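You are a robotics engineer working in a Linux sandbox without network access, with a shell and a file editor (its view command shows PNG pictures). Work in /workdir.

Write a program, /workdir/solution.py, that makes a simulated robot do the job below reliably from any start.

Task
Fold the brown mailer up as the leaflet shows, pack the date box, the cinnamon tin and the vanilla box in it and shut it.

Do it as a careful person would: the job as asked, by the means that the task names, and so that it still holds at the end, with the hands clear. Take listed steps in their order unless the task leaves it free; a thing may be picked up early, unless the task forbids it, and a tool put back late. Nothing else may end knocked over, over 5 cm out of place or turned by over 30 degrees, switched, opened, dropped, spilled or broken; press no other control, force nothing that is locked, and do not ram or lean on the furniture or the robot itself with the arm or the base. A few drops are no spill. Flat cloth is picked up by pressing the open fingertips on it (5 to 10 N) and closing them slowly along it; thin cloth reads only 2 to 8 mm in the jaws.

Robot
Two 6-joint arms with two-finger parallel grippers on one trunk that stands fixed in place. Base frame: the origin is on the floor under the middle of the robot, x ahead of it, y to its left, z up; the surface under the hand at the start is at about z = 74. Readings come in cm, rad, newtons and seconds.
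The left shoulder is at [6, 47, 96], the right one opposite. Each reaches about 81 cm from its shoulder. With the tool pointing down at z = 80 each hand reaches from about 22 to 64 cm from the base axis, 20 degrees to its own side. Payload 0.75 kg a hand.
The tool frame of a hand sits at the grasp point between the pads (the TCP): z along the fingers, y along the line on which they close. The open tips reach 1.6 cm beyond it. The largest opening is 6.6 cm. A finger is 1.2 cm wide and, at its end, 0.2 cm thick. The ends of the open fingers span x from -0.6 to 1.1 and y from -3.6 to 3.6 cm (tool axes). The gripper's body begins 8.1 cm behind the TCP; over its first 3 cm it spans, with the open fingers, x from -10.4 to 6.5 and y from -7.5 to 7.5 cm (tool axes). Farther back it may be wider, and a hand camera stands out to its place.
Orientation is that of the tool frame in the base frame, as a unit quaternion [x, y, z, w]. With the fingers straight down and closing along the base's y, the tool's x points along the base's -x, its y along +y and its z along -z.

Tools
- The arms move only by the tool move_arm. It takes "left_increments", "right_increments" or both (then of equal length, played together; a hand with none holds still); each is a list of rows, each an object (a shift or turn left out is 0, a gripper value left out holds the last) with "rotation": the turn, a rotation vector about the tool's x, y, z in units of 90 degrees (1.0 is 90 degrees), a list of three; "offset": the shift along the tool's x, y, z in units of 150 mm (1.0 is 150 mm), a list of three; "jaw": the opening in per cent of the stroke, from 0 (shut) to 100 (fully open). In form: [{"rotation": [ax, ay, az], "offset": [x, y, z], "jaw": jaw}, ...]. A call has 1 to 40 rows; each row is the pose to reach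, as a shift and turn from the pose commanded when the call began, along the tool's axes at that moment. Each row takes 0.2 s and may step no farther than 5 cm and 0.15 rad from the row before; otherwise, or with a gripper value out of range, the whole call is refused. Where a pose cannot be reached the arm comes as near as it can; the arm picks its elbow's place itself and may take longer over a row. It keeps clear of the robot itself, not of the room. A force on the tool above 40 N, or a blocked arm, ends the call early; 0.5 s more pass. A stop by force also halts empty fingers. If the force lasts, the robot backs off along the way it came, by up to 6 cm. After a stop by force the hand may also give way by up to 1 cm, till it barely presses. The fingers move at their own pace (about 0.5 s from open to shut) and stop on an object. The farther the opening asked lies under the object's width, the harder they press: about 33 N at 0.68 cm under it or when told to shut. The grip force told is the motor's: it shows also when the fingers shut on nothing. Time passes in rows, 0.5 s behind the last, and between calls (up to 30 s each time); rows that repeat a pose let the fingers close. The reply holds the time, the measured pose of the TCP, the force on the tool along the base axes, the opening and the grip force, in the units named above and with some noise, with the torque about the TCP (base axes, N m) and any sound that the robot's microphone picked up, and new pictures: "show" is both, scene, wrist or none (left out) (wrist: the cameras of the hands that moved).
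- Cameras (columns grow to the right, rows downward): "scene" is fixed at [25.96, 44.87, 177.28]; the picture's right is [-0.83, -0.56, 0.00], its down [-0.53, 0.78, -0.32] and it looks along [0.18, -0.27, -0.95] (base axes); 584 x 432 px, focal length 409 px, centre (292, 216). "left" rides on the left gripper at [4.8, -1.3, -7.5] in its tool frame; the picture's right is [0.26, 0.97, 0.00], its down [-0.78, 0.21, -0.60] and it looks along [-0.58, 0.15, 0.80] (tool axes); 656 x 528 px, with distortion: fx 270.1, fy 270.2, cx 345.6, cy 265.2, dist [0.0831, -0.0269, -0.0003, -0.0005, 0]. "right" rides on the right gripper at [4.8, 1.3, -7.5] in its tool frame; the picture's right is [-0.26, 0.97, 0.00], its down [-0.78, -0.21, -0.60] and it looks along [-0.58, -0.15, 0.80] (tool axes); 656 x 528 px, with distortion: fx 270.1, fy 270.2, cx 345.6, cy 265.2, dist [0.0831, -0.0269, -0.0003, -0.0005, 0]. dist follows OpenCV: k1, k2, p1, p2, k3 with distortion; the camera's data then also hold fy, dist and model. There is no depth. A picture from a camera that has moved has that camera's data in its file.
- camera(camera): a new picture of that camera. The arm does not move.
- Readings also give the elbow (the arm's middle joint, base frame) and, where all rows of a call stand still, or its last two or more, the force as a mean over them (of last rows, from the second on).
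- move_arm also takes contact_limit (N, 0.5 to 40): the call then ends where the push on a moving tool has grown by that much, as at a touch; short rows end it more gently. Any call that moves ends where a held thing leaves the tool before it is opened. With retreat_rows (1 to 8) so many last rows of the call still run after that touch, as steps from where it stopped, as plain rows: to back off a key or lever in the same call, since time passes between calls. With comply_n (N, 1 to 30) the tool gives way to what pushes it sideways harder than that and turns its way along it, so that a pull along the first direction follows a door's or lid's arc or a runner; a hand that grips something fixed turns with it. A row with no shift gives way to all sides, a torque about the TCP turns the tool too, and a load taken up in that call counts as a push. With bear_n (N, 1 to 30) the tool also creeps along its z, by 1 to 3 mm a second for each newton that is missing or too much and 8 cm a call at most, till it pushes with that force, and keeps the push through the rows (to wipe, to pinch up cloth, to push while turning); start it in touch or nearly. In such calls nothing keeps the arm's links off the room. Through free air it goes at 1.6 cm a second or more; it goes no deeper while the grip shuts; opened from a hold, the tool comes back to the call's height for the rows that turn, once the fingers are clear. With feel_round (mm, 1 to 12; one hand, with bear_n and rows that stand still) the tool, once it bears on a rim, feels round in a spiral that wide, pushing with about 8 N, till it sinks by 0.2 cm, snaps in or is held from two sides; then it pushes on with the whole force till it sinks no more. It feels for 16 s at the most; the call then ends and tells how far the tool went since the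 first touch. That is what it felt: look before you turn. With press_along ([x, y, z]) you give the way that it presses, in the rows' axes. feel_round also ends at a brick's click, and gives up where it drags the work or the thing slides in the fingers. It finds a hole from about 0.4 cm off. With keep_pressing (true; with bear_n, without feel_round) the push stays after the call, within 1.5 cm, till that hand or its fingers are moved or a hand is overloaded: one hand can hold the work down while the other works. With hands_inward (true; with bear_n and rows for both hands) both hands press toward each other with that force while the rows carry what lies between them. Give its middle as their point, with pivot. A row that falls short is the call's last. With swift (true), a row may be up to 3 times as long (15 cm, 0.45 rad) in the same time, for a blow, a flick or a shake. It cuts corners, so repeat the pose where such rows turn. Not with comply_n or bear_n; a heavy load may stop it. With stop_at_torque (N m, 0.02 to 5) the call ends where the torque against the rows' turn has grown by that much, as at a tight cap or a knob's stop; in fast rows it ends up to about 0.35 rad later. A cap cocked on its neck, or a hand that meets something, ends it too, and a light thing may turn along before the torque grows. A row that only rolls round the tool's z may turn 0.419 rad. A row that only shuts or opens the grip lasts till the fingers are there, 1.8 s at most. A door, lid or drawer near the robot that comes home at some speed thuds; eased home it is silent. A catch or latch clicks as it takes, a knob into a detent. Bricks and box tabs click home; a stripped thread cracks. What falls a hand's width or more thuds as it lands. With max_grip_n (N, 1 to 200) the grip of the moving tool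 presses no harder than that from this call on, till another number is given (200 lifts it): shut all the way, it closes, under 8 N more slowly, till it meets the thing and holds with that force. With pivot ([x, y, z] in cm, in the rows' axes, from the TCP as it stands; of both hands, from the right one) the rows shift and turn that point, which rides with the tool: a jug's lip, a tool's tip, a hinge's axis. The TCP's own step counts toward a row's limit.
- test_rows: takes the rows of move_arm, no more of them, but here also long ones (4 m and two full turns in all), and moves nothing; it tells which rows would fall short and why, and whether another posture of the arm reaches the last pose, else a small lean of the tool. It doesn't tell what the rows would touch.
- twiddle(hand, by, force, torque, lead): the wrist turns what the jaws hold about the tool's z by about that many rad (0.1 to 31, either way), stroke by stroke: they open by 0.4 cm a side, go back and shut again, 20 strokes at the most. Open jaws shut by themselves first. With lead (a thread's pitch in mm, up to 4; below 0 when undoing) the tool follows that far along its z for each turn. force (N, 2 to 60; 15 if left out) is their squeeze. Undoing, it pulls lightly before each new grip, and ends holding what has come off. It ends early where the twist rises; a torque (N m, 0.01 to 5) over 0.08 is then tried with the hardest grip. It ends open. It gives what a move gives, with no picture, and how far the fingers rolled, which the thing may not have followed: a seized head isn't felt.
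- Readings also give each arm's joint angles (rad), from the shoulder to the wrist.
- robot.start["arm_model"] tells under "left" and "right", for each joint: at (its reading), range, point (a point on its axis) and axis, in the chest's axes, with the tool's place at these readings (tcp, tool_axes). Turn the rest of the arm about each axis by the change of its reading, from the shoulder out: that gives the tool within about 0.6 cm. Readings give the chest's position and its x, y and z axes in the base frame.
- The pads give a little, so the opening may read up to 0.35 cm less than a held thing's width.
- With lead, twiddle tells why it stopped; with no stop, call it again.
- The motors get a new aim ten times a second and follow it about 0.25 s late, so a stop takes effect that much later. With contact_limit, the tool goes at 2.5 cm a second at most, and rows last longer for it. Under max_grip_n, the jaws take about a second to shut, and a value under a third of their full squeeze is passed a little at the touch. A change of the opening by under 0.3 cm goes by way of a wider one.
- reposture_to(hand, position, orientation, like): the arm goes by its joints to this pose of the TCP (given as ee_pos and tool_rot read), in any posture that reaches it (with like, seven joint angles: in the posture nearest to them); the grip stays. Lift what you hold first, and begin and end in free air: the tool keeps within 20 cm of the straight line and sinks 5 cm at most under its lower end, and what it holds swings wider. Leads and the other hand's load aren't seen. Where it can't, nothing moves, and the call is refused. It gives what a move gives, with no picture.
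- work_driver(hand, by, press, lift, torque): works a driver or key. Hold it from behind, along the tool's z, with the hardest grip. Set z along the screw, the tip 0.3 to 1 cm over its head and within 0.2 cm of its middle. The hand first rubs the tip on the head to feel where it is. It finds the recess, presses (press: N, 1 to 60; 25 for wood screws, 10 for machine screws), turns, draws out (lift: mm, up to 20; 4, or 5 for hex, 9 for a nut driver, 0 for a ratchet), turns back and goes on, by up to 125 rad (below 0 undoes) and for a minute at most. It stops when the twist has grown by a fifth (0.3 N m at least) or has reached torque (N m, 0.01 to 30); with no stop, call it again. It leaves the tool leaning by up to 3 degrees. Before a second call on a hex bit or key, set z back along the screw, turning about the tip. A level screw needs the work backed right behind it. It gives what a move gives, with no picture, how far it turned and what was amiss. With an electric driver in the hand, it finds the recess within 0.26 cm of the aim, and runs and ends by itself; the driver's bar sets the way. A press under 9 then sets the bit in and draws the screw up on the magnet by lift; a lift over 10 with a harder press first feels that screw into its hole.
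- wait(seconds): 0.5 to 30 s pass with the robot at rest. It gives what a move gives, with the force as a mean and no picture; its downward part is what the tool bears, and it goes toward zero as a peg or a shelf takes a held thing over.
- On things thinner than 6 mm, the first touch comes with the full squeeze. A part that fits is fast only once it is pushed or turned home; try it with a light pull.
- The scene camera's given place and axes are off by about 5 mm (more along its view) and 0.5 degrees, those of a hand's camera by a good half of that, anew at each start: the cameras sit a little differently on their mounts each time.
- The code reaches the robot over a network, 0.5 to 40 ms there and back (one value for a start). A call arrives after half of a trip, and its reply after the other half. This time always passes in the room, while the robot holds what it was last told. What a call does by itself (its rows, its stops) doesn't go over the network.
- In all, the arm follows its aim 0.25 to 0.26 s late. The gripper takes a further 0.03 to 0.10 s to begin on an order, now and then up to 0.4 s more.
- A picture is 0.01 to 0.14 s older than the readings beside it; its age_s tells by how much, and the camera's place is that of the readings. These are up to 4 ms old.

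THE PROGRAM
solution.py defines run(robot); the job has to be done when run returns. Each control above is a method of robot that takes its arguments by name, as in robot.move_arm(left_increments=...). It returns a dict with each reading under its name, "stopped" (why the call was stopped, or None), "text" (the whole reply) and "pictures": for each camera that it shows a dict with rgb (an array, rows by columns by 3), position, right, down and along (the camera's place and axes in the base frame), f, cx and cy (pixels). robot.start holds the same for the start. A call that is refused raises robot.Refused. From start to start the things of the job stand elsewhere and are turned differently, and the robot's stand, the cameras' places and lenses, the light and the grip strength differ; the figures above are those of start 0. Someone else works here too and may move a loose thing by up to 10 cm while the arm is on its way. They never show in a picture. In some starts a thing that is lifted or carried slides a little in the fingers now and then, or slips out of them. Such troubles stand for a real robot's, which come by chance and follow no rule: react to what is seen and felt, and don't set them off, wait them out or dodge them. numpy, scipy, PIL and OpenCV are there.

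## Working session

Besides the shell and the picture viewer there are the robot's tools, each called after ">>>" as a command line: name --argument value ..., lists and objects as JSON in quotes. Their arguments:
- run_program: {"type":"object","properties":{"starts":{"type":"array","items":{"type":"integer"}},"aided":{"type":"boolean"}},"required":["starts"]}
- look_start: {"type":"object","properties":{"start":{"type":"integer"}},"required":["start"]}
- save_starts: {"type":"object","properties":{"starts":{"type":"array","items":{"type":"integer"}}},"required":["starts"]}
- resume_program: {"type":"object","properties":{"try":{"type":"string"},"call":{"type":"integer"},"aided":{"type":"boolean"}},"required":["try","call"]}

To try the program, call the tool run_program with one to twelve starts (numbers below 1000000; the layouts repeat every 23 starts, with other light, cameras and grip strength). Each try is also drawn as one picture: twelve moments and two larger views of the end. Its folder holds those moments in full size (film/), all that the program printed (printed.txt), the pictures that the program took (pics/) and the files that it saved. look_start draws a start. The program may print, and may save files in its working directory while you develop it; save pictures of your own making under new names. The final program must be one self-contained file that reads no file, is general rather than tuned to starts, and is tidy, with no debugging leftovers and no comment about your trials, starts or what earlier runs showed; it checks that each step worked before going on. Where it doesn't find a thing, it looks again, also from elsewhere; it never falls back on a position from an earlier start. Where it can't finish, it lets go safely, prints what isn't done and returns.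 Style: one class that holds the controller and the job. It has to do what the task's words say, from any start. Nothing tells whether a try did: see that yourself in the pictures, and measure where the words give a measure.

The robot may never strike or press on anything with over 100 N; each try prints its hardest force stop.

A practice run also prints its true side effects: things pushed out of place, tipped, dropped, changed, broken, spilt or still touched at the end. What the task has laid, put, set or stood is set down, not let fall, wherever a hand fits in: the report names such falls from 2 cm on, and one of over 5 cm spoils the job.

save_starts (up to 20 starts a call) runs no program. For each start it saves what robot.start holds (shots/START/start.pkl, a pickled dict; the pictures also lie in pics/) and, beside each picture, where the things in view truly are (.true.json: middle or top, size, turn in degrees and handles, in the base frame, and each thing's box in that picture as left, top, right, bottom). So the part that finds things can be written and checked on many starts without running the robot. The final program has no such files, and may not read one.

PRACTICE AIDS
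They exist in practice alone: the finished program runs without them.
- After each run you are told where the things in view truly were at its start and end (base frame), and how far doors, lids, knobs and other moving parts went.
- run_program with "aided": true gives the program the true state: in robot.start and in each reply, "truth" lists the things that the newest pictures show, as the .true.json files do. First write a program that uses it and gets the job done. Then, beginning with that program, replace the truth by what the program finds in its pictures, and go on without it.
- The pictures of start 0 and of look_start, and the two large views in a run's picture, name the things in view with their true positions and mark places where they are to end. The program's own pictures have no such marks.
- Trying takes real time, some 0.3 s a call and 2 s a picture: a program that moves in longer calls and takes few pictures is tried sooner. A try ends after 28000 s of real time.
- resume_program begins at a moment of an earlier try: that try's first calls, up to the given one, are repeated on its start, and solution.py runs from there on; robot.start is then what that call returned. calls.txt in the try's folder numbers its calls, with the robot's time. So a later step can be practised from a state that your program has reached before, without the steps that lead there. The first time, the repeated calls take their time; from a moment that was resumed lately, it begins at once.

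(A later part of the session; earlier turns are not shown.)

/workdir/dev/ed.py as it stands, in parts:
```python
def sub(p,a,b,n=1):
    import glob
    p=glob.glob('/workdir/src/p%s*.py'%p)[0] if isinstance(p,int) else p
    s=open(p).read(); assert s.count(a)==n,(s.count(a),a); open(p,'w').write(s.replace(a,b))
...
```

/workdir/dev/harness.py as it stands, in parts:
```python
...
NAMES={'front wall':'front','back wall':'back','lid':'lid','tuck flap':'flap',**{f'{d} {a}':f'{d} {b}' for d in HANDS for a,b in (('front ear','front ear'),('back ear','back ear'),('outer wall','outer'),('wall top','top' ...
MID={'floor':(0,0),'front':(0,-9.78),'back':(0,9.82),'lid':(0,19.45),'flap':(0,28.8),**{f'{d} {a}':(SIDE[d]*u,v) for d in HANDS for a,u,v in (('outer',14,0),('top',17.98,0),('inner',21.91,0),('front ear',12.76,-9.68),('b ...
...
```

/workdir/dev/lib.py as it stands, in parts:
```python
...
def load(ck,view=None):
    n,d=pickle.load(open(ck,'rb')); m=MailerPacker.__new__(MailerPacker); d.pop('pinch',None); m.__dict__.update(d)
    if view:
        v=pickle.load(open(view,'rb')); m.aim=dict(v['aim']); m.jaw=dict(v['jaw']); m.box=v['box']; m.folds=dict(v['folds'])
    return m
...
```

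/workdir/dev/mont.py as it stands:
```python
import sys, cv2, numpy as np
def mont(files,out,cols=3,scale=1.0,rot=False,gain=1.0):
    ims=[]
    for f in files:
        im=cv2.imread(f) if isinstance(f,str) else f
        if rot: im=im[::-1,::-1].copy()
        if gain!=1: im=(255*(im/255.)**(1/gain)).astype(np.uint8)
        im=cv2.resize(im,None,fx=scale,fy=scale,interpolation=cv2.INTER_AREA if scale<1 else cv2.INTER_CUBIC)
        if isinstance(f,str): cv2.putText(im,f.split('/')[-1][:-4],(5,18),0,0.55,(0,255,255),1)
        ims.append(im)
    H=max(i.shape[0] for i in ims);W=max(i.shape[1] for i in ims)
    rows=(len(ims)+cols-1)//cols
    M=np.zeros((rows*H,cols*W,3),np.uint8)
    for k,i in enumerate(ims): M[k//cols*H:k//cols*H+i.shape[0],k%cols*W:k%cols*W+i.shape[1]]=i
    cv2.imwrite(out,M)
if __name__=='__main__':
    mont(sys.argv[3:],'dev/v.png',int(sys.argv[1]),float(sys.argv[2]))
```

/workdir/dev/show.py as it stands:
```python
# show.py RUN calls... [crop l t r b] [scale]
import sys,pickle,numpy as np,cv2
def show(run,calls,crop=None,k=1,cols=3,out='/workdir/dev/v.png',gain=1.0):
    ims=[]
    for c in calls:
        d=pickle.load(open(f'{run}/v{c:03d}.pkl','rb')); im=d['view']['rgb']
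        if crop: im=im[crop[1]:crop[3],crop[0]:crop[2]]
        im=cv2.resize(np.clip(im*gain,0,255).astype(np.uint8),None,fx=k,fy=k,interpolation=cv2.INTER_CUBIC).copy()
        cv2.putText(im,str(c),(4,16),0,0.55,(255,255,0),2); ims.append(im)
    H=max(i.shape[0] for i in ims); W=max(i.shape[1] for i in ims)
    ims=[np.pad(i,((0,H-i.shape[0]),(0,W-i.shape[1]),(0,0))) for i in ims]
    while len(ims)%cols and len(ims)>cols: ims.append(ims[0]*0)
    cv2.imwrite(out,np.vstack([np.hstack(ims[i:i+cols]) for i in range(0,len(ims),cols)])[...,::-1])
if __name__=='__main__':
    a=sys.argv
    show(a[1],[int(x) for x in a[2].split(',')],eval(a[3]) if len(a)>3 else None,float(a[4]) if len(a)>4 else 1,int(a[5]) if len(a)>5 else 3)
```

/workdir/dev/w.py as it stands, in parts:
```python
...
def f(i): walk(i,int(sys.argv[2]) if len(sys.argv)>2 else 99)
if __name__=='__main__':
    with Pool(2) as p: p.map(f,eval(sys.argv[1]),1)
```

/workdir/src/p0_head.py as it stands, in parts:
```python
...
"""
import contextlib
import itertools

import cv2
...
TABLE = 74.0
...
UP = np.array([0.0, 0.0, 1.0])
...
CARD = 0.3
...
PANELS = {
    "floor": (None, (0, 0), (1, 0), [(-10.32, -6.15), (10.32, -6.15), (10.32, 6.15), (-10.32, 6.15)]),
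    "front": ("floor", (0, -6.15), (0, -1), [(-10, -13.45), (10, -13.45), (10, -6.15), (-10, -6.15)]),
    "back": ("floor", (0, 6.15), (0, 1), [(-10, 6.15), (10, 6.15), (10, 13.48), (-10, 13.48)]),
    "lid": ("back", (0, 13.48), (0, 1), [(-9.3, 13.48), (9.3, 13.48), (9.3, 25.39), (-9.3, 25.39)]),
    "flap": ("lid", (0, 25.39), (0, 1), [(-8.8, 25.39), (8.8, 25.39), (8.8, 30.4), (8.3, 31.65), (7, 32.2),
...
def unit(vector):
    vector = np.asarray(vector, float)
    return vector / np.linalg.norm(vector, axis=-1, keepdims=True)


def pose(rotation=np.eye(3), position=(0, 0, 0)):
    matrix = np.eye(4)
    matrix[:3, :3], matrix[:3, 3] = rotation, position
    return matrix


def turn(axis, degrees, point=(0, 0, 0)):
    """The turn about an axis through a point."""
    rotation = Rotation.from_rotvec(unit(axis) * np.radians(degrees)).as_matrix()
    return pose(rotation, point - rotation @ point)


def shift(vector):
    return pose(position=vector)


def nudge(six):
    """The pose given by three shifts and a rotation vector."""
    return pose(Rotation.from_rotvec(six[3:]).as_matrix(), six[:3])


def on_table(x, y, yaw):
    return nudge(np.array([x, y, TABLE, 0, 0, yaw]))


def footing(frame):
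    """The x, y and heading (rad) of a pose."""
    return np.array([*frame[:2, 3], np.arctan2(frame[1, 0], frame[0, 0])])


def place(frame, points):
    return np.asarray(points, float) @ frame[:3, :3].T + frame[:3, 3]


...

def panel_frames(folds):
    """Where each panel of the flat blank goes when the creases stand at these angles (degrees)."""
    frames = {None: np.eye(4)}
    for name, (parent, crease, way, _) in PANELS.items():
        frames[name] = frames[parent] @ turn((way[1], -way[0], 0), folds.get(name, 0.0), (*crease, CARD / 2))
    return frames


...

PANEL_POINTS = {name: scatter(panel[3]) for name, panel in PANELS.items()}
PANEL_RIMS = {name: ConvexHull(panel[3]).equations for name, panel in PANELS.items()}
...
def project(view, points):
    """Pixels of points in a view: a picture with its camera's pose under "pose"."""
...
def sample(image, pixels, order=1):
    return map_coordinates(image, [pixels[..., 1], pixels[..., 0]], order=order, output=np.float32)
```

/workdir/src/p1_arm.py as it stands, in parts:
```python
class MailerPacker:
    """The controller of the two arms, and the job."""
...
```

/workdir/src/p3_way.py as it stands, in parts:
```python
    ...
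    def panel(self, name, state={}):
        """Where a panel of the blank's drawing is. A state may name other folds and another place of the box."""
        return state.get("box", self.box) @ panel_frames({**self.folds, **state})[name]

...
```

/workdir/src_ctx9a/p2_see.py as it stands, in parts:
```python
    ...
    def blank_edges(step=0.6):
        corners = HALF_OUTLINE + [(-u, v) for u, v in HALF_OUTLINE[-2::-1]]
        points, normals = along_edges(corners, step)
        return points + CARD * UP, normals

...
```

View /workdir/runs/057_start1/film.png

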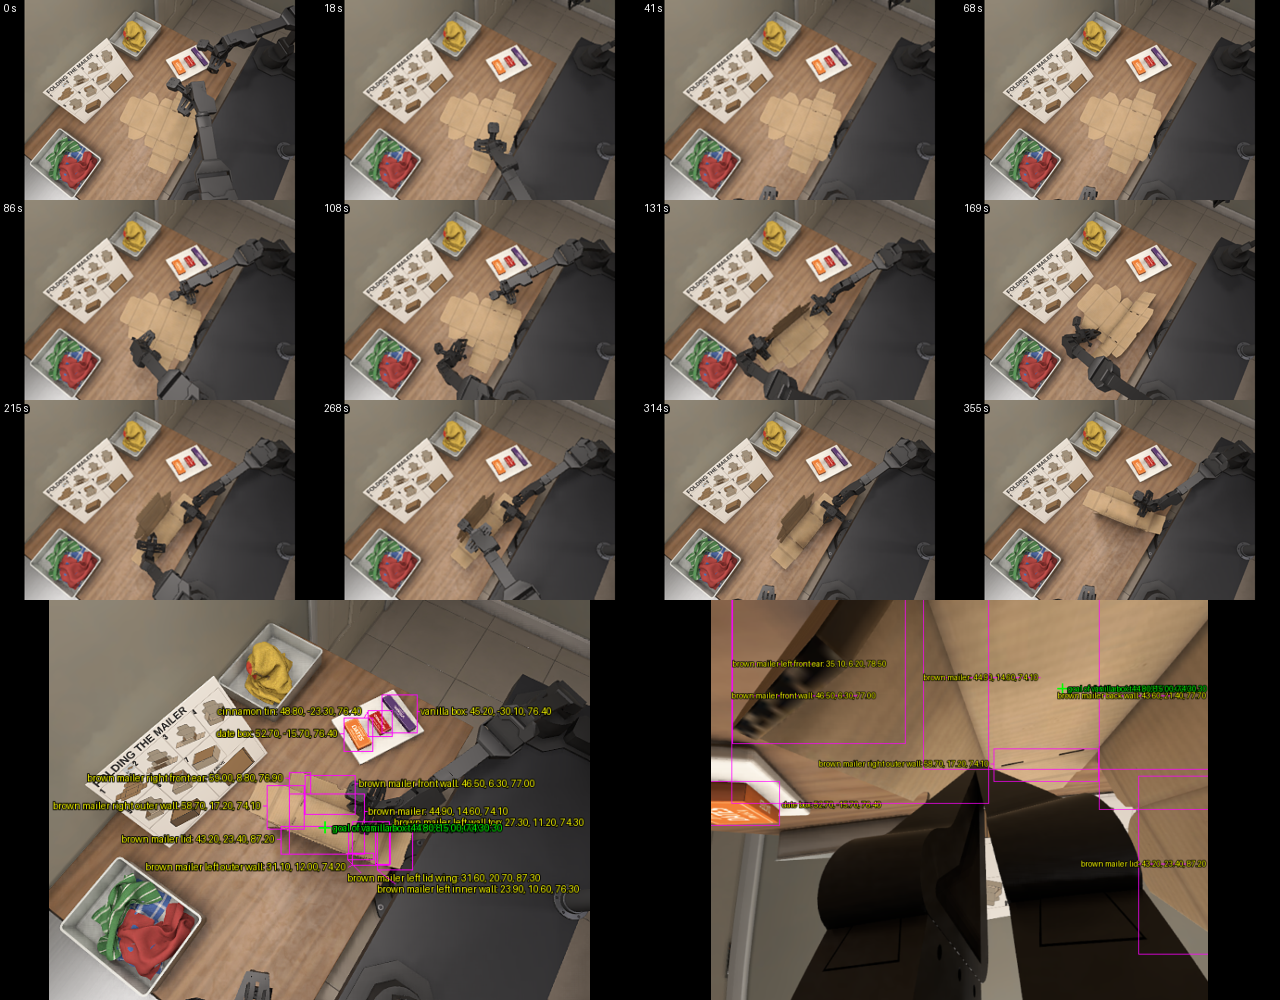

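```bash
cd /workdir && python3 dev/show.py runs/057_start1 132,140,152,154,165,187 "(200,170,400,380)" 2 3; python3 - <<'E'
import pickle
for c in (132,140,152,154,165,187):
    d=pickle.load(open(f'runs/057_start1/v{c:03d}.pkl','rb'))
    print(c,[n[13:] for n in d['new']], {k:round(v) for k,v in d['folds'].items() if 'left' in k})
E
```

```text
132 ['', '', 'inside', '', '', 'right front ear', 'front wall', 'right outer wall', 'right wall top', 'right back ear', 'right inner wall', 'back wall', 'right lid wing', 'lid', 'left front ear', 'left outer wall'] {'left front ear': 1, 'left back ear': 31, 'left outer': 3, 'left top': 1, 'left inner': 0, 'left wing': 10}
140 ['', '', 'inside', '', '', 'right front ear', 'front wall', 'right outer wall', 'right wall top', 'right back ear', 'right inner wall', 'back wall', 'right lid wing', 'lid', 'left front ear', 'left outer wall'] {'left front ear': 1, 'left back ear': 90, 'left outer': 0, 'left top': 1, 'left inner': 0, 'left wing': 10}
152 ['', '', 'inside', '', '', 'right front ear', 'front wall', 'right outer wall', 'right wall top', 'right back ear', 'right inner wall', 'back wall', 'right lid wing', 'left front ear', 'lid', 'left outer wall'] {'left front ear': 90, 'left back ear': 90, 'left outer': 0, 'left top': 1, 'left inner': 0, 'left wing': 10}
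154 ['', '', 'inside', '', '', 'right front ear', 'front wall', 'right outer wall', 'right wall top', 'right back ear', 'right inner wall', 'right lid wing', 'back wall', 'left front ear', 'lid', 'tuck flap'] {'left front ear': 103, 'left back ear': 90, 'left outer': 0, 'left top': 1, 'left inner': 0, 'left wing': 10}
165 ['', '', 'inside', '', '', 'right front ear', 'front wall', 'right outer wall', 'right wall top', 'right back ear', 'right inner wall', 'right lid wing', 'back wall', 'lid', 'left front ear', 'tuck flap'] {'left front ear': 103, 'left back ear': 90, 'left outer': 42, 'left top': 1, 'left inner': 0, 'left wing': 10}
187 ['', '', 'inside', '', '', 'right front ear', 'front wall', 'right outer wall', 'right wall top', 'right back ear', 'right inner wall', 'right lid wing', 'back wall', 'lid', 'left front ear', 'tuck flap'] {'left front ear': 103, 'left back ear': 90, 'left outer': 90, 'left top': 80, 'left inner': 100, 'left wing': 10}
```

View /workdir/dev/v.png

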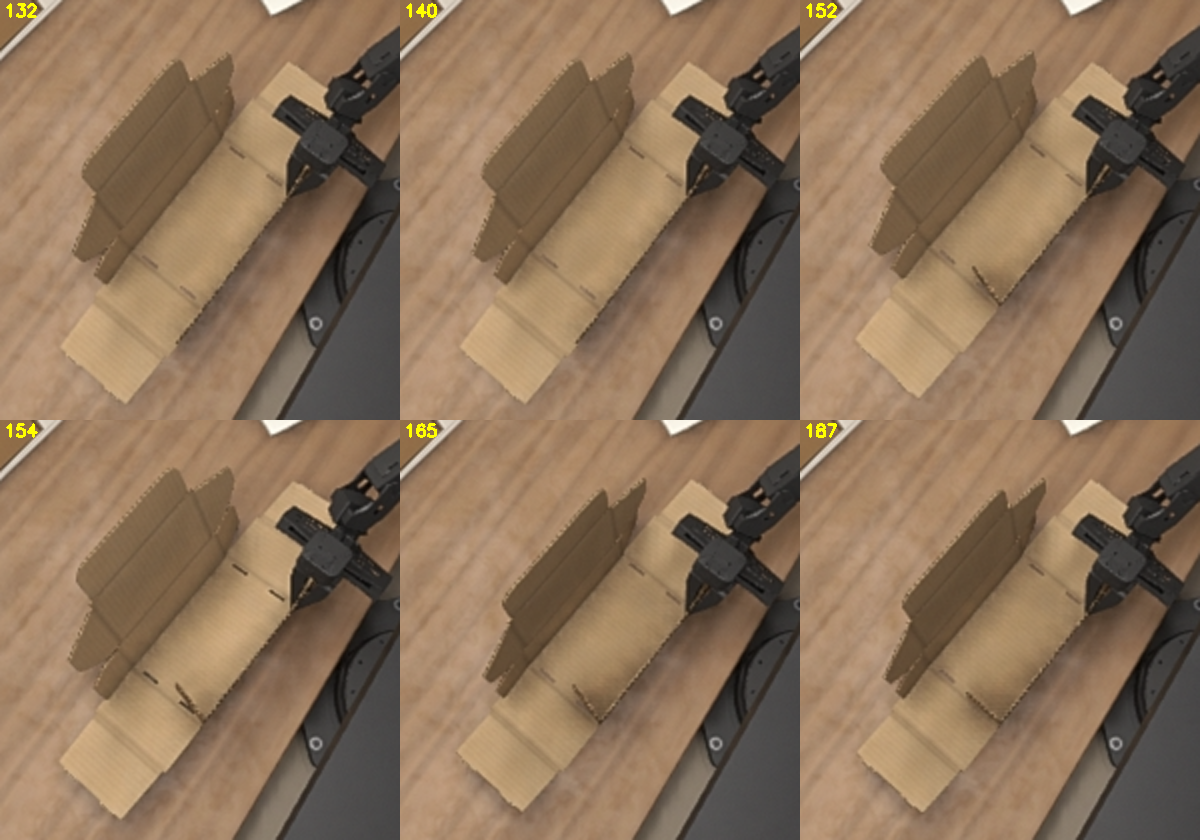

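```bash
cd /workdir && cat dev/lib.py | head -60; python3 - <<'E'
import pickle,glob,collections
c=collections.Counter()
for f in sorted(glob.glob('runs/*/v*.pkl')):
    d=pickle.load(open(f,'rb')); c[(f.split('/')[1],d['view']['camera'])]+=1
print(dict(c))
E
```

```text
import sys,pickle,json,glob,time,os
import numpy as np
np.set_printoptions(precision=2,suppress=True,linewidth=200)
SRC=''.join(open(f).read() for f in sorted(glob.glob('/workdir/src/p[0-8]*.py')))
exec(compile(SRC,'src','exec'))
sys.path.insert(0,'/workdir/dev')
from mont import mont
class Fake:
    def __init__(s,i):
        s.start=pickle.load(open(f'/workdir/shots/{i}/start.pkl','rb')); s.pics=dict(s.start['pictures'])
        s.truth={t['name']:t for c in ('left','right','scene') for t in json.load(open(glob.glob(f'/workdir/shots/{i}/pics/*{c}.true.json')[0]))['things']}
    def camera(s,camera): return {'pictures':{camera:s.pics[camera]}}
def yaw_of(T): return np.degrees(np.arctan2(T[1,0],T[0,0]))

def load(ck,view=None):
    n,d=pickle.load(open(ck,'rb')); m=MailerPacker.__new__(MailerPacker); d.pop('pinch',None); m.__dict__.update(d)
    if view:
        v=pickle.load(open(view,'rb')); m.aim=dict(v['aim']); m.jaw=dict(v['jaw']); m.box=v['box']; m.folds=dict(v['folds'])
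    return m
def why(m,hand,plans,things=None,n=12):
    things=m.surroundings(hand) if things is None else things
    k=0
    for plan in plans:
        path,jaws,states=zip(*plan['steps']); touch=plan.get('touch',()); rest=[x for x in PANELS if x not in touch]
        for q in ([plan['from']] if 'from' in plan else m.postures(hand,path[0])):
            ch=m.track(hand,q,path,99,9)[1:]; lw=m.leeway(ch)
            if lw<0.03:
                if lw>-0.6: L=np.minimum(ch-LOW,HIGH-ch); i,j=np.unravel_index(L.argmin(),L.shape); print('  lee %.2f step %d joint %d swing %.2f'%(lw,i,j,np.abs(np.diff(ch,axis=0)).max(initial=0)))
                continue
            c=[m.clearance(hand,q,j,np.vstack([things,m.card_points(f,rest)]),m.card_points(f,touch)) for q,j,f in zip(ch,jaws,states)]
            print('z',path[-1][:3,2],'lee %.2f'%lw,'clear',np.round(c,1)); k+=1
        if k>=n: break
def layout(i):
    f=Fake(i); m=MailerPacker(f); t=f.truth; b=t.get('brown mailer') or t.get('brown mailer inside')
    m.box=on_table(*b['centre'][:2],np.radians(b['yaw'])); b=t.get('goods board')
    if b is None:
        c=t['cinnamon tin']; b=dict(centre=c['centre'],yaw=c['yaw'])
    g=np.array([(x,y,z) for x in np.linspace(-9.5,9.5,11) for y in np.linspace(-12.5,12.5,13) for z in (0.15,1.6) if z>1 or abs(x)>9 or abs(y)>12]+[(x,y,3.2) for x in np.linspace(-6,6,7) for y in np.linspace(-10.5,10.5,11)])
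    m.clutter=balls(place(on_table(*b['centre'][:2],np.radians(b['yaw'])),g)); return m
def where(B): return '(%.0f %.0f %.0f)'%(*B[:2,3],yaw_of(B))
def showlog(run,ck,a,b,tip=TIP,hand=None,box=None):
    m=load(ck); B=np.linalg.inv(m.box if box is None else box)
    for n,h,sent,q,w,way,push,aim in pickle.load(open(run+'/log.pkl','rb')):
        if a<=n<=b and hand in (None,h):
            T=B@m.forward(h,q+m.zero[h]); A=B@m.forward(h,aim+m.zero[h])
            print(n,h[0],'tip',place(T,tip),'aim',place(A,tip),'F',(B[:3,:3]@w[:3]).round(1),'push',(B[:3,:3]@push).round(1),'y',T[:3,1].round(1))
class Dry(MailerPacker):
    """offline stand-in: plays nothing, the arm is where it is aimed"""
    def play(s,orders,options):
        for h in orders: s.sent[h]=orders[h][-1][0]
    def swing(s,h,g): s.aim[h]=g; s.sent[h]=s.forward(h,g)
    def joints(s,h): return s.aim[h] if hasattr(s,'aim') else MailerPacker.joints(s,h)
    def rep(s,h,tag='',tip=None): print('rep',h,tag)
    def see(s,tag='',cam=''): pass
    def observe(s,tag='',cam=''): print('observe',tag)
    def ck(s,n): print('ck',n)
    note=rep
class Mute:
    def wait(s,**k): pass
def dry(exp,ck,view=None,prep=None):
{('011_start0', 'scene'): 1, ('011_start1', 'scene'): 1, ('012_start1', 'scene'): 4, ('012_start1', 'left'): 1, ('014_start1', 'scene'): 3, ('014_start1', 'left'): 1, ('015_start1', 'scene'): 12, ('016_start1', 'scene'): 10, ('017_start1', 'scene'): 5, ('018_start1', 'scene'): 12, ('019_start1', 'scene'): 9, ('020_start1', 'left'): 16, ('020_start1', 'scene'): 2, ('022_start1', 'left'): 21, ('023_start1', 'left'): 20, ('024_start0', 'scene'): 3, ('025_start0', 'scene'): 1, ('025_start0', 'left'): 15, ('026_start0', 'scene'): 10, ('026_start0', 'left'): 2, ('027_start0', 'scene'): 1, ('028_start0', 'scene'):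 1, ('029_start1', 'scene'): 11, ('029_start1', 'left'): 2, ('030_start1', 'scene'): 9, ('030_start1', 'left'): 2, ('031_start1', 'scene'): 14, ('032_start1', 'scene'): 10, ('033_start1', 'scene'): 10, ('034_start1', 'scene'): 2, ('035_start1', 'scene'): 1, ('036_start1', 'scene'): 19, ('036_start1', 'left'): 1, ('037_start1', 'scene'): 4, ('037_start1', 'left'): 9, ('038_start1', 'scene'): 1, ('039_start1', 'scene'): 13, ('040_start1', 'scene'): 13, ('041_start1', 'scene'): 8, ('042_start1', 'scene'): 9, ('042_start1', 'left'): 10, ('043_start1', 'left'): 7, ('043_start1', 'scene'): 1, ('044_start1', 'left'): 12, ('044_start1', 'scene'): 1, ('045_start1', 'left'): 8, ('045_start1', 'scene'): 1, ('046_start1', 'left'): 12, ('046_start1', 'scene'): 1, ('047_start1', 'scene'): 10, ('048_start1', 'scene'): 4, ('048_start1', 'left'): 3, ('049_start1', 'scene'): 16, ('049_start1', 'right'): 3, ('050_start1', 'scene'): 17, ('050_start1', 'right'): 2, ('051_start1', 'scene'): 18, ('051_start1', 'right'): 1, ('052_start1', 'scene'): 23, ('052_start1', 'right'): 3, ('053_start1', 'scene'): 21, ('053_start1', 'left'): 1, ('053_start1', 'right'): 3, ('054_start1', 'scene'): 24, ('054_start1', 'right'): 3, ('055_start1', 'scene'): 26, ('055_start1', 'right'): 3, ('056_start1', 'scene'): 26, ('056_start1', 'right'): 3, ('057_start0', 'scene'): 12, ('057_start1', 'scene'): 14, ('057_start2', 'scene'): 12, ('057_start9', 'scene'): 5}
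```

```bash
cd /workdir && cat > dev/cue.py <<'E'
from lib import *
def lv(run,c):
    d=pickle.load(open(f'/workdir/runs/{run}/v{c:03d}.pkl','rb')); v=d['view']
    v['log']=np.log(cv2.GaussianBlur(v['rgb'].astype(np.float32),(0,0),0.7)+4); return d,v
if __name__=='__main__':
    rows=[]
    L=[('057_start0',149),('057_start2',148),('057_start9',104),('057_start1',115)]
    L+=[(r,int(sorted(glob.glob(f'/workdir/runs/{r}/v*.pkl'))[k][-7:-4])) for r,k in (('052_start1',-1),('049_start1',5))]
    cols=[]
    for r,c in L:
        d,v=lv(r,c); p=project(v,d['box'][:3,3]+(0,0,5)).astype(int); x0,y0=p[0]-80,p[1]-90
        red,green,blue=np.moveaxis(v['log'],-1,0); hue=0.7*(green-blue)-(red-green)
        cr=lambda a:cv2.resize(a[y0:y0+180,x0:x0+160],None,fx=1.7,fy=1.7,interpolation=cv2.INTER_LINEAR)
        g=lambda a,lo,hi:np.repeat(np.clip((cr(a)-lo)/(hi-lo)*255,0,255).astype(np.uint8)[...,None],3,2)
        raw=np.log(v['rgb'].astype(np.float32).mean(2)+4); gx,gy=cv2.Sobel(raw,-1,1,0)/8,cv2.Sobel(raw,-1,0,1)/8
        h0=np.median(hue[y0:y0+180,x0:x0+160])
        cols.append(np.vstack([cr(v['rgb']),g(hue,h0-0.1,h0+0.2),g(red-blue,0.2,1.0),g(np.hypot(gx,gy),0,0.12)]))
    cv2.imwrite('v.png',np.hstack(cols)[...,::-1])
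E
cd dev && python3 cue.py
```

```text
(no output)
```

View /workdir/dev/v.png

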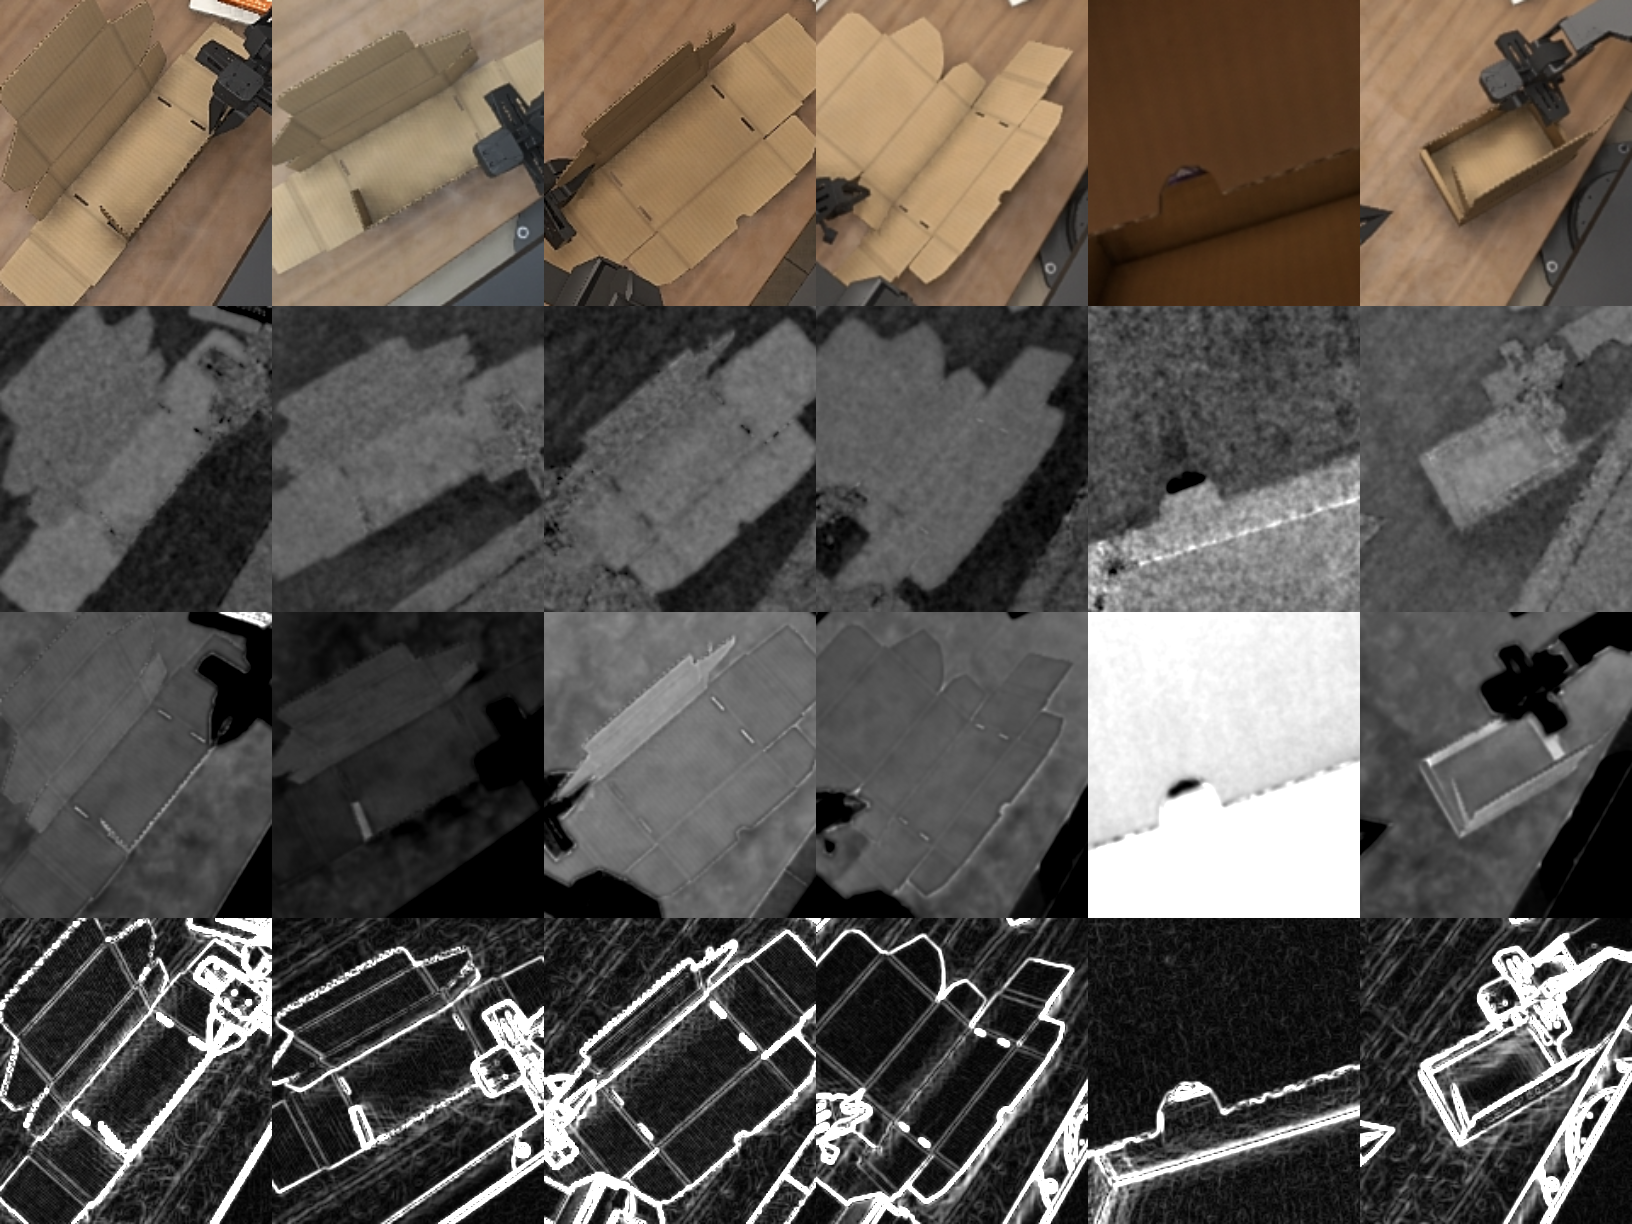

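```bash
cd /workdir && cat dev/ed.py && sed -n 60,112p dev/lib.py && cat dev/w.py && python3 - <<'E'
import pickle,glob
for r in ('036_start1','041_start1','047_start1','048_start1','049_start1','052_start1','056_start1'):
    f=sorted(glob.glob(f'runs/{r}/v*.pkl'))[-1]; d=pickle.load(open(f,'rb')); print(r,list(d), sorted(glob.glob(f'runs/{r}/ck*')))
print(d['truth']['brown mailer'], d['truth']['brown mailer lid'])
E
```

```text
def sub(p,a,b,n=1):
    import glob
    p=glob.glob('/workdir/src/p%s*.py'%p)[0] if isinstance(p,int) else p
    s=open(p).read(); assert s.count(a)==n,(s.count(a),a); open(p,'w').write(s.replace(a,b))
def rep(p,a,b,new):
    """replace from marker a up to marker b (None = end)"""
    import glob
    p=glob.glob('/workdir/src/p%s*.py'%p)[0] if isinstance(p,int) else p
    s=open(p).read(); i=s.index(a); j=s.index(b,i+1) if b else len(s); open(p,'w').write(s[:i]+new+s[j:])
def dry(exp,ck,view=None,prep=None):
    m=load(ck,view); m.__class__=Dry; m.robot=Mute(); g=dict(globals()); exec(open(exp).read(),g)
    if prep: prep(m)
    g['experiment'](m); return m
def culprit(m,hand,plan,things=None):
    """nearest thing per step"""
    things=m.surroundings(hand) if things is None else things
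    path,jaws,states=zip(*plan['steps']); touch=plan.get('touch',())
    ch=max((m.track(hand,q,path,99,9)[1:] for q in m.postures(hand,path[0])),key=m.leeway); out=[]
    for q,j,s in zip(ch,jaws,states):
        c={n:(m.clearance(hand,q,j,NOTHING,m.card_points(s,[n])) if n in touch else m.clearance(hand,q,j,m.card_points(s,[n]),balls(np.array([[500,0,0]])))) for n in PANELS}
        c['things']=m.clearance(hand,q,j,things,balls(np.array([[500,0,0]]))); c['none']=m.clearance(hand,q,j,NOTHING,balls(np.array([[500,0,0]])))-1e-6
        n=min(c,key=c.get); out.append('%s %.1f'%(n.replace('left ','L').replace('right ','R'),c[n]))
    return 'lee %.2f '%m.leeway(ch)+' | '.join(out)
def margin_of(m,hand,plan,things=None,floor=-9):
    things=m.surroundings(hand) if things is None else things
    path,jaws,states=zip(*plan['steps']); touch=plan.get('touch',()); rest=[x for x in PANELS if x not in touch]
    ch=max((m.track(hand,q,path,99,9)[1:] for q in m.postures(hand,path[0])),key=m.leeway); lw=m.leeway(ch)
    if lw<0.03: return -9,lw
    w=9
    for q,j,f in list(zip(ch,jaws,states))[::-1]:
        w=min(w,m.clearance(hand,q,j,np.vstack([things,m.card_points(f,rest)]),m.card_points(f,touch)))
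        if w<floor: break
    return w,lw
Dry.ang=lambda s,*a:''
Dry.heard=lambda s,x:2
def truth_of(v): return pickle.load(open(v,'rb'))['truth']

class Walk(Dry):
    """offline walk through the whole job"""
    def observe(s,*a,**k):
        if not k.get('aloft'): s.box=on_table(*footing(s.box))
        elif s.box[2,2]<0.6: s.box=s.rocked(-14); s.folds['back']-=14
    def note(s,*a): pass
    def bear(s,*a): pass
    def plough(s,h,plan,f): s.aim[h]=plan['chain'][-1]; s.sent[h]=s.forward(h,s.aim[h]); s.move(h,shift(-2.5*plan['ways'][0]+UP)@s.aimed(h)); return 3.6
    def grip(s,h,n): s.held[h]=n
    def find_goods(s):
        for n in GOODS:
            t=s.truth[n]; s.goods[n]=shift((0,0,t['foot_top_z'][0]-TABLE))@on_table(*t['centre'][:2],np.radians(t['yaw']))
def walker(i):
    m=layout(i); m.truth=Fake(i).truth; m.__class__=Walk; m.robot=Mute()
    for h in HANDS: m.park(h)
    return m
def walk(i,upto=99,m=None,start=0):
    import traceback
    m=m or walker(i); o='%2d %s'%(i,where(m.box))
    for k,(name,f) in list(enumerate(m.stages()))[start:upto]:
        t0=time.time()
        try: f(); o+=' | %s %.0fs'%(where(m.box) if k in(0,1,2,4) else k,time.time()-t0)
        except Exception as e:
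            tb=traceback.extract_tb(sys.exc_info()[2]); o+=' FAIL %s: %r at %s'%(name,e,'>'.join('%s:%d'%(t.name,t.lineno) for t in tb[1:] if t.name!='<lambda>')); break
    print(o,flush=True); return m
from lib import *
from multiprocessing import Pool
def f(i): walk(i,int(sys.argv[2]) if len(sys.argv)>2 else 99)
if __name__=='__main__':
    with Pool(2) as p: p.map(f,eval(sys.argv[1]),1)
036_start1 ['view', 'box', 'folds', 'truth', 'new', 'aim', 'jaw', 'tag'] ['runs/036_start1/ck_ears.pkl', 'runs/036_start1/ck_front.pkl', 'runs/036_start1/ck_held.pkl', 'runs/036_start1/ck_raised.pkl']
041_start1 ['view', 'box', 'folds', 'truth', 'new', 'aim', 'jaw', 'tag'] ['runs/041_start1/ck_ears.pkl', 'runs/041_start1/ck_held.pkl', 'runs/041_start1/ck_rocked.pkl']
047_start1 ['view', 'box', 'folds', 'truth', 'new', 'aim', 'jaw', 'tag'] ['runs/047_start1/ck_ears.pkl', 'runs/047_start1/ck_held.pkl', 'runs/047_start1/ck_left.pkl', 'runs/047_start1/ck_locked.pkl', 'runs/047_start1/ck_rolled.pkl', 'runs/047_start1/ck_sprung.pkl', 'runs/047_start1/ck_turned.pkl']
048_start1 ['view', 'box', 'folds', 'truth', 'new', 'aim', 'jaw', 'tag'] ['runs/048_start1/ck_free.pkl', 'runs/048_start1/ck_locked.pkl', 'runs/048_start1/ck_rolled.pkl']
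049_start1 ['view', 'box', 'folds', 'truth', 'new', 'aim', 'jaw', 'tag'] ['runs/049_start1/ck_free.pkl', 'runs/049_start1/ck_packed.pkl', 'runs/049_start1/ck_station.pkl', 'runs/049_start1/ck_wing1.pkl', 'runs/049_start1/ck_wing2.pkl']
052_start1 ['view', 'box', 'folds', 'truth', 'new', 'aim', 'jaw', 'tag'] ['runs/052_start1/ck_bent.pkl', 'runs/052_start1/ck_end.pkl', 'runs/052_start1/ck_half.pkl', 'runs/052_start1/ck_packed.pkl', 'runs/052_start1/ck_shut.pkl', 'runs/052_start1/ck_station.pkl', 'runs/052_start1/ck_tucked.pkl', 'runs/052_start1/ck_wing2.pkl']
056_start1 ['view', 'box', 'folds', 'truth', 'new', 'aim', 'jaw', 'tag'] ['runs/056_start1/ck_bent.pkl', 'runs/056_start1/ck_end.pkl', 'runs/056_start1/ck_shut.pkl', 'runs/056_start1/ck_tucked.pkl']
{'name': 'brown mailer', 'centre': [33.5, 12.1, 74.1], 'size': [20.6, 12.3, 0.3], 'yaw': -6.0, 'tilt': 0, 'foot_top_z': [74.0, 74.3]} {'name': 'brown mailer lid', 'centre': [33.5, 12.1, 81.2], 'moves': 'turns', 'axis': [0.99, -0.1, 0.0], 'pivot': [34.1, 18.1, 81.4], 'now': 91.2, 'shut_open': [90.0, 0.0]}
```

```bash
cd /workdir/dev && python3 - <<'E'
from ed import *
sub(0,'''    rotation = Rotation.from_rotvec(unit(axis) * np.radians(degrees)).as_matrix()
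''','''    rotation = cv2.Rodrigues(unit(axis) * np.radians(degrees))[0]
''')
sub(0,'return pose(Rotation.from_rotvec(six[3:]).as_matrix(), six[:3])','return pose(cv2.Rodrigues(np.array(six[3:], float))[0], six[:3])')
sub(0,'''        frames[name] = frames[parent] @ turn((way[1], -way[0], 0), folds.get(name, 0.0), (*crease, CARD / 2))
    return frames
''','''        frames[name] = frames[parent] @ hinge(crease, way, folds.get(name, 0.0))
    return frames
''')
sub(0,'''def panel_frames(folds):''','''@functools.lru_cache(4096)
def hinge(crease, way, degrees):
    return turn((way[1], -way[0], 0), degrees, (*crease, CARD / 2))


def panel_frames(folds):''')
sub(0,'import contextlib\n','import contextlib\nimport functools\n')
open('/workdir/src/p4_track.py','w').write('''
    # ------------------------------------------------------------------------------ following the folding

    @staticmethod
    def colours(view):
        """Hue (higher for card than for wood), warmth and brightness of a picture."""
        red, green, blue = np.moveaxis(view["log"], -1, 0)
        return 0.7 * (green - blue) - (red - green), red - blue, green

    def learn_tints(self, view):
        """Notes the colours of the flat blank and of the table around it."""
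        points, normals = self.blank_edges()
        card, wood = (np.median([sample(image, project(view, place(self.box, points + out * normals)))
                                 for image in self.colours(view)], axis=1) for out in (-1.2, 1.5))
        self.tints = (*card, max(card[0] - wood[0], 0.04))

    def cues(self, view):
        """Two images of double size: how much each pixel is like card, and like an edge. Both are 0 on the arms."""
        (hue, warmth, light), (card_hue, card_warmth, card_light, contrast) = self.colours(view), self.tints
        grey = (warmth < card_warmth - 0.22) & (light < card_light) | (light < card_light - 1.5)
        free = 1 - cv2.dilate(grey.astype(np.float32), cv2.getStructuringElement(cv2.MORPH_ELLIPSE, (5, 5)))
        card = np.minimum.reduce([1.2 + 2 * (hue - card_hue) / contrast, 3 - np.abs(warmth - card_warmth - 0.1) / 0.12,
                                  3 - (hue - card_hue) / 0.05])
        shade = np.log(cv2.GaussianBlur(view["rgb"].astype(np.float32).mean(2), (0, 0), 0.5) + 4)
        steepness = np.log(np.hypot(*np.gradient(shade)) + 0.015)
        edge = cv2.GaussianBlur(steepness, (0, 0), 0.8) - cv2.GaussianBlur(steepness, (0, 0), 3.0)
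        return [cv2.resize(image * free, None, fx=2, fy=2) for image in (np.clip(card, -1, 1), edge)]

    @staticmethod
    def drawing(view, box, folds):
        """The mailer in a picture of double size, with 1 on its faces and 2 on its edges, and where that part lies."""
        frames = panel_frames(folds)
        shapes = [place(box @ frames[name], corners) for name, corners in PANEL_CORNERS.items()]
        shapes.sort(key=lambda shape: shape[:, 2].min() + shape[:, 2].max())
        pixels = 2 * project(view, np.vstack(shapes)) + 0.5
        size = 2 * np.array(view["rgb"].shape[1::-1])
        low, high = np.clip(pixels.min(0) - 3, 0, size - 1).astype(int), np.clip(pixels.max(0) + 4, 1, size).astype(int)
        canvas = np.zeros((high - low)[::-1], np.uint8)
        for outline in np.split(np.int32(16 * (pixels - low) + 0.5), np.cumsum([len(shape) for shape in shapes])[:-1]):
            cv2.fillConvexPoly(canvas, outline, 1, shift=4)
            cv2.polylines(canvas, [outline], True, 2, 2, shift=4)
        return canvas, np.s_[low[1]:high[1], low[0]:high[0]]

    def likeness(self, view, cues, box, folds):
        canvas, part = self.drawing(view, box, folds)
        return 0.25 * cues[0][part][canvas > 0].sum() + cues[1][part][canvas == 2].sum()

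    def fit_mailer(self, view, creases=(), aloft=False, roam=0.0):
        """Fits the mailer's pose and folds to a view. The named creases may stand at any angle and the others stand
        near where they were. It may be tilted if it is aloft, and may have moved by `roam` (cm)."""
        cues, names = self.cues(view), [name for name in PANELS if name != "floor"]
        start = self.box if aloft else on_table(*footing(self.box))
        usual = np.array([0, 0, 0, 0, 0] + [self.folds[name] for name in names])
        spread = np.array([1 + roam, 1 + roam, 4 + 2 * roam, 8 * aloft, 4 * aloft]
                          + [25 if name in creases else 0 if name in self.locked else 3 for name in names])

        def state(values):
            box = shift((*values[:2], 0)) @ start @ turn(UP, values[2]) @ nudge(np.r_[0, 0, 0, np.radians(values[3:5]), 0])
            box = shift((TABLE - place(box, PANEL_CORNERS["floor"] * (1, 1, 0))[:, 2].min()) * UP) @ box
            return box, dict(zip(names, values[5:]), floor=0.0)

        def merit(values):
            strain = (values - usual)[spread > 0] / spread[spread > 0]
            return self.likeness(view, cues, *state(values)) - 12 * np.log1p(strain ** 2).sum()

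        values, best = usual, merit(usual)
        for scale, count in ((0.5, 3), (0.25, 12), (0.25, 2), (0.12, 2), (0.12, 1), (0.06, 1), (0.06, 1)):
            for k in np.flatnonzero(spread):
                many = count if spread[k] > 20 else min(count, 3)
                for trial in values + np.outer(np.arange(-many, many + 1), np.eye(len(usual))[k] * scale * spread[k]):
                    if (value := merit(trial)) > best:
                        values, best = trial, value
        return state(values)
''')
sub(0,'''PANEL_POINTS = {''','''PANEL_CORNERS = {name: np.c_[panel[3], np.full(len(panel[3]), CARD / 2)] for name, panel in PANELS.items()}
PANEL_POINTS = {''')
E
cat > data.py <<'E'
from lib import *
exec(open('/workdir/dev/harness.py').read().split('class Spy')[0])
def lv(f):
    d=pickle.load(open(f,'rb')); v=d['view']
    v['log']=np.log(cv2.GaussianBlur(v['rgb'].astype(np.float32),(0,0),0.7)+4); return d,v
def true_of(d,fix,folds0):
    T={('floor' if n=='brown mailer' else NAMES.get(n[13:])):d['truth'][n] for n in d['new'] if n.startswith('brown mailer')}; T.pop(None,None)
    folds=dict(folds0,**{n:t['now'] for n,t in T.items() if 'now' in t}); F=panel_frames(folds)
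    def known(n): return n in ('floor',None) or (n in T and known(PANELS[n][0]))
    ns=list(T); W=np.array([1 if known(n) else 0.1 for n in ns])[:,None]
    P=np.array([place(F[n],(*MID[n],0.15)) for n in ns]); Q=np.array([T[n]['centre'] for n in ns])+(0,0,0.04)
    B0=np.linalg.inv(fix)@d['box']
    x=least_squares(lambda x:np.r_[(W*(place(B0@nudge(x),P)-Q)).ravel(),0.01*x[:3],0.1*x[3:]],np.zeros(6)).x
    return fix@B0@nudge(x),folds,[n for n in T if n!='floor']
if __name__=='__main__':
    out=[]; tints={}; fixes={}
    for r in sorted(glob.glob('/workdir/runs/*')):
        if int(r.split('/')[-1][:3])<40: continue
        st=r.split('start')[-1]; cks=sorted(glob.glob(r+'/ck*'))
        for c in cks:
            k=pickle.load(open(c,'rb'))[1]
            if 'fix' in k: fixes[st]=k['fix']
        if st not in tints:
            fs=sorted(glob.glob(f'/workdir/runs/057_start{st}/v*.pkl')+glob.glob(r+'/v*.pkl'))
            f=[f for f in fs if int(f.split('/')[-2][:3])>=57][0]; d,v=lv(f); m=MailerPacker.__new__(MailerPacker); m.box=d['box']; m.learn_tints(v); tints[st]=m.tints; print(st,np.round(m.tints,3))
        for f in sorted(glob.glob(r+'/v*.pkl')):
            d,v=lv(f)
            if v['camera']!='scene' or sum(n.startswith('brown') for n in d['new'])<4: continue
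            fix=d.get('fix') if d.get('fix') is not None else fixes.get(st)
            if fix is None: continue
            f0={n:d['truth']['brown mailer '+k]['now'] if 'brown mailer '+k in d['truth'] else d['folds'][n] for k,n in NAMES.items()}; f0['floor']=0.0
            if int(r.split('/')[-1][:3])>=57: f0=d['folds']
            B,folds,known=true_of(d,fix,f0); out.append(dict(f=f,box=B,folds=folds,known=known,tints=tints[st],tag=d['tag'],prior=(d['box'],d['folds']),ask=d.get('ask')))
    pickle.dump(out,open('/workdir/dev/data.pkl','wb')); print(len(out))
E
OMP_NUM_THREADS=1 python3 data.py
cat > tv.py <<'E'
from data import *
D=pickle.load(open('/workdir/dev/data.pkl','rb'))
def maker(e):
    m=MailerPacker.__new__(MailerPacker); m.tints=e['tints']; m.locked=[]; m.held={}; m.box=e['box']; m.folds=dict(e['folds']); return m
def overlay(v,box,folds,k=2,half=(95,95),under=None):
    im=cv2.resize(v['rgb'],None,fx=2,fy=2,interpolation=cv2.INTER_CUBIC) if under is None else under.copy()
    c,part=MailerPacker.drawing(v,box,folds); e=cv2.ximgproc.thinning((c==2).astype(np.uint8)*255)>0 if hasattr(cv2,'ximgproc') else (c==2)&(np.indices(c.shape).sum(0)%3==0)
    im[part][e]=(0,255,255); p=(2*project(v,box[:3,3]+(0,0,5))).astype(int); im=np.pad(im,((300,300),(300,300),(0,0)))
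    return im[p[1]+300-2*half[1]:p[1]+300+2*half[1],p[0]+300-2*half[0]:p[0]+300+2*half[0]]
def grid(ims,cols=4):
    while len(ims)%cols: ims.append(ims[0]*0)
    cv2.imwrite('/workdir/dev/v.png',np.vstack([np.hstack(ims[i:i+cols]) for i in range(0,len(ims),cols)])[...,::-1])
if __name__=='__main__':
    ims=[]
    for e in [e for e in D if '057' in e['f']][3::9][:4]+D[60:160:25]:
        d,v=lv(e['f']); m=maker(e); c=m.cues(v); g=lambda a:np.repeat(np.clip(128+127*a,0,255).astype(np.uint8)[...,None],3,2)
        ims.append(np.vstack([overlay(v,e['box'],e['folds'],half=(80,75)),overlay(v,e['box'],e['folds'],half=(80,75),under=g(c[0])),overlay(v,e['box'],e['folds'],half=(80,75),under=g(c[1]))]))
        t=time.time(); m.likeness(v,c,e['box'],e['folds']); print(e['f'],time.time()-t)
    grid(ims[1:6],5)
E
OMP_NUM_THREADS=1 python3 tv.py
```

```text
1 [0.01 0.45 5.14 0.06]
0 [0.02 0.42 5.1  0.08]
2 [0.04 0.28 5.22 0.05]
9 [0.02 0.54 5.01 0.09]
256
/workdir/runs/057_start0/v094.pkl 0.002577066421508789
/workdir/runs/057_start1/v055.pkl 0.002173185348510742
/workdir/runs/057_start1/v154.pkl 0.0025565624237060547
/workdir/runs/057_start2/v108.pkl 0.0022916793823242188
/workdir/runs/049_start1/v419.pkl 0.0034532546997070312
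/workdir/runs/051_start1/v465.pkl 0.0019865036010742188
/workdir/runs/052_start1/v465.pkl 0.001416921615600586
/workdir/runs/053_start1/v489.pkl 0.0021479129791259766
```

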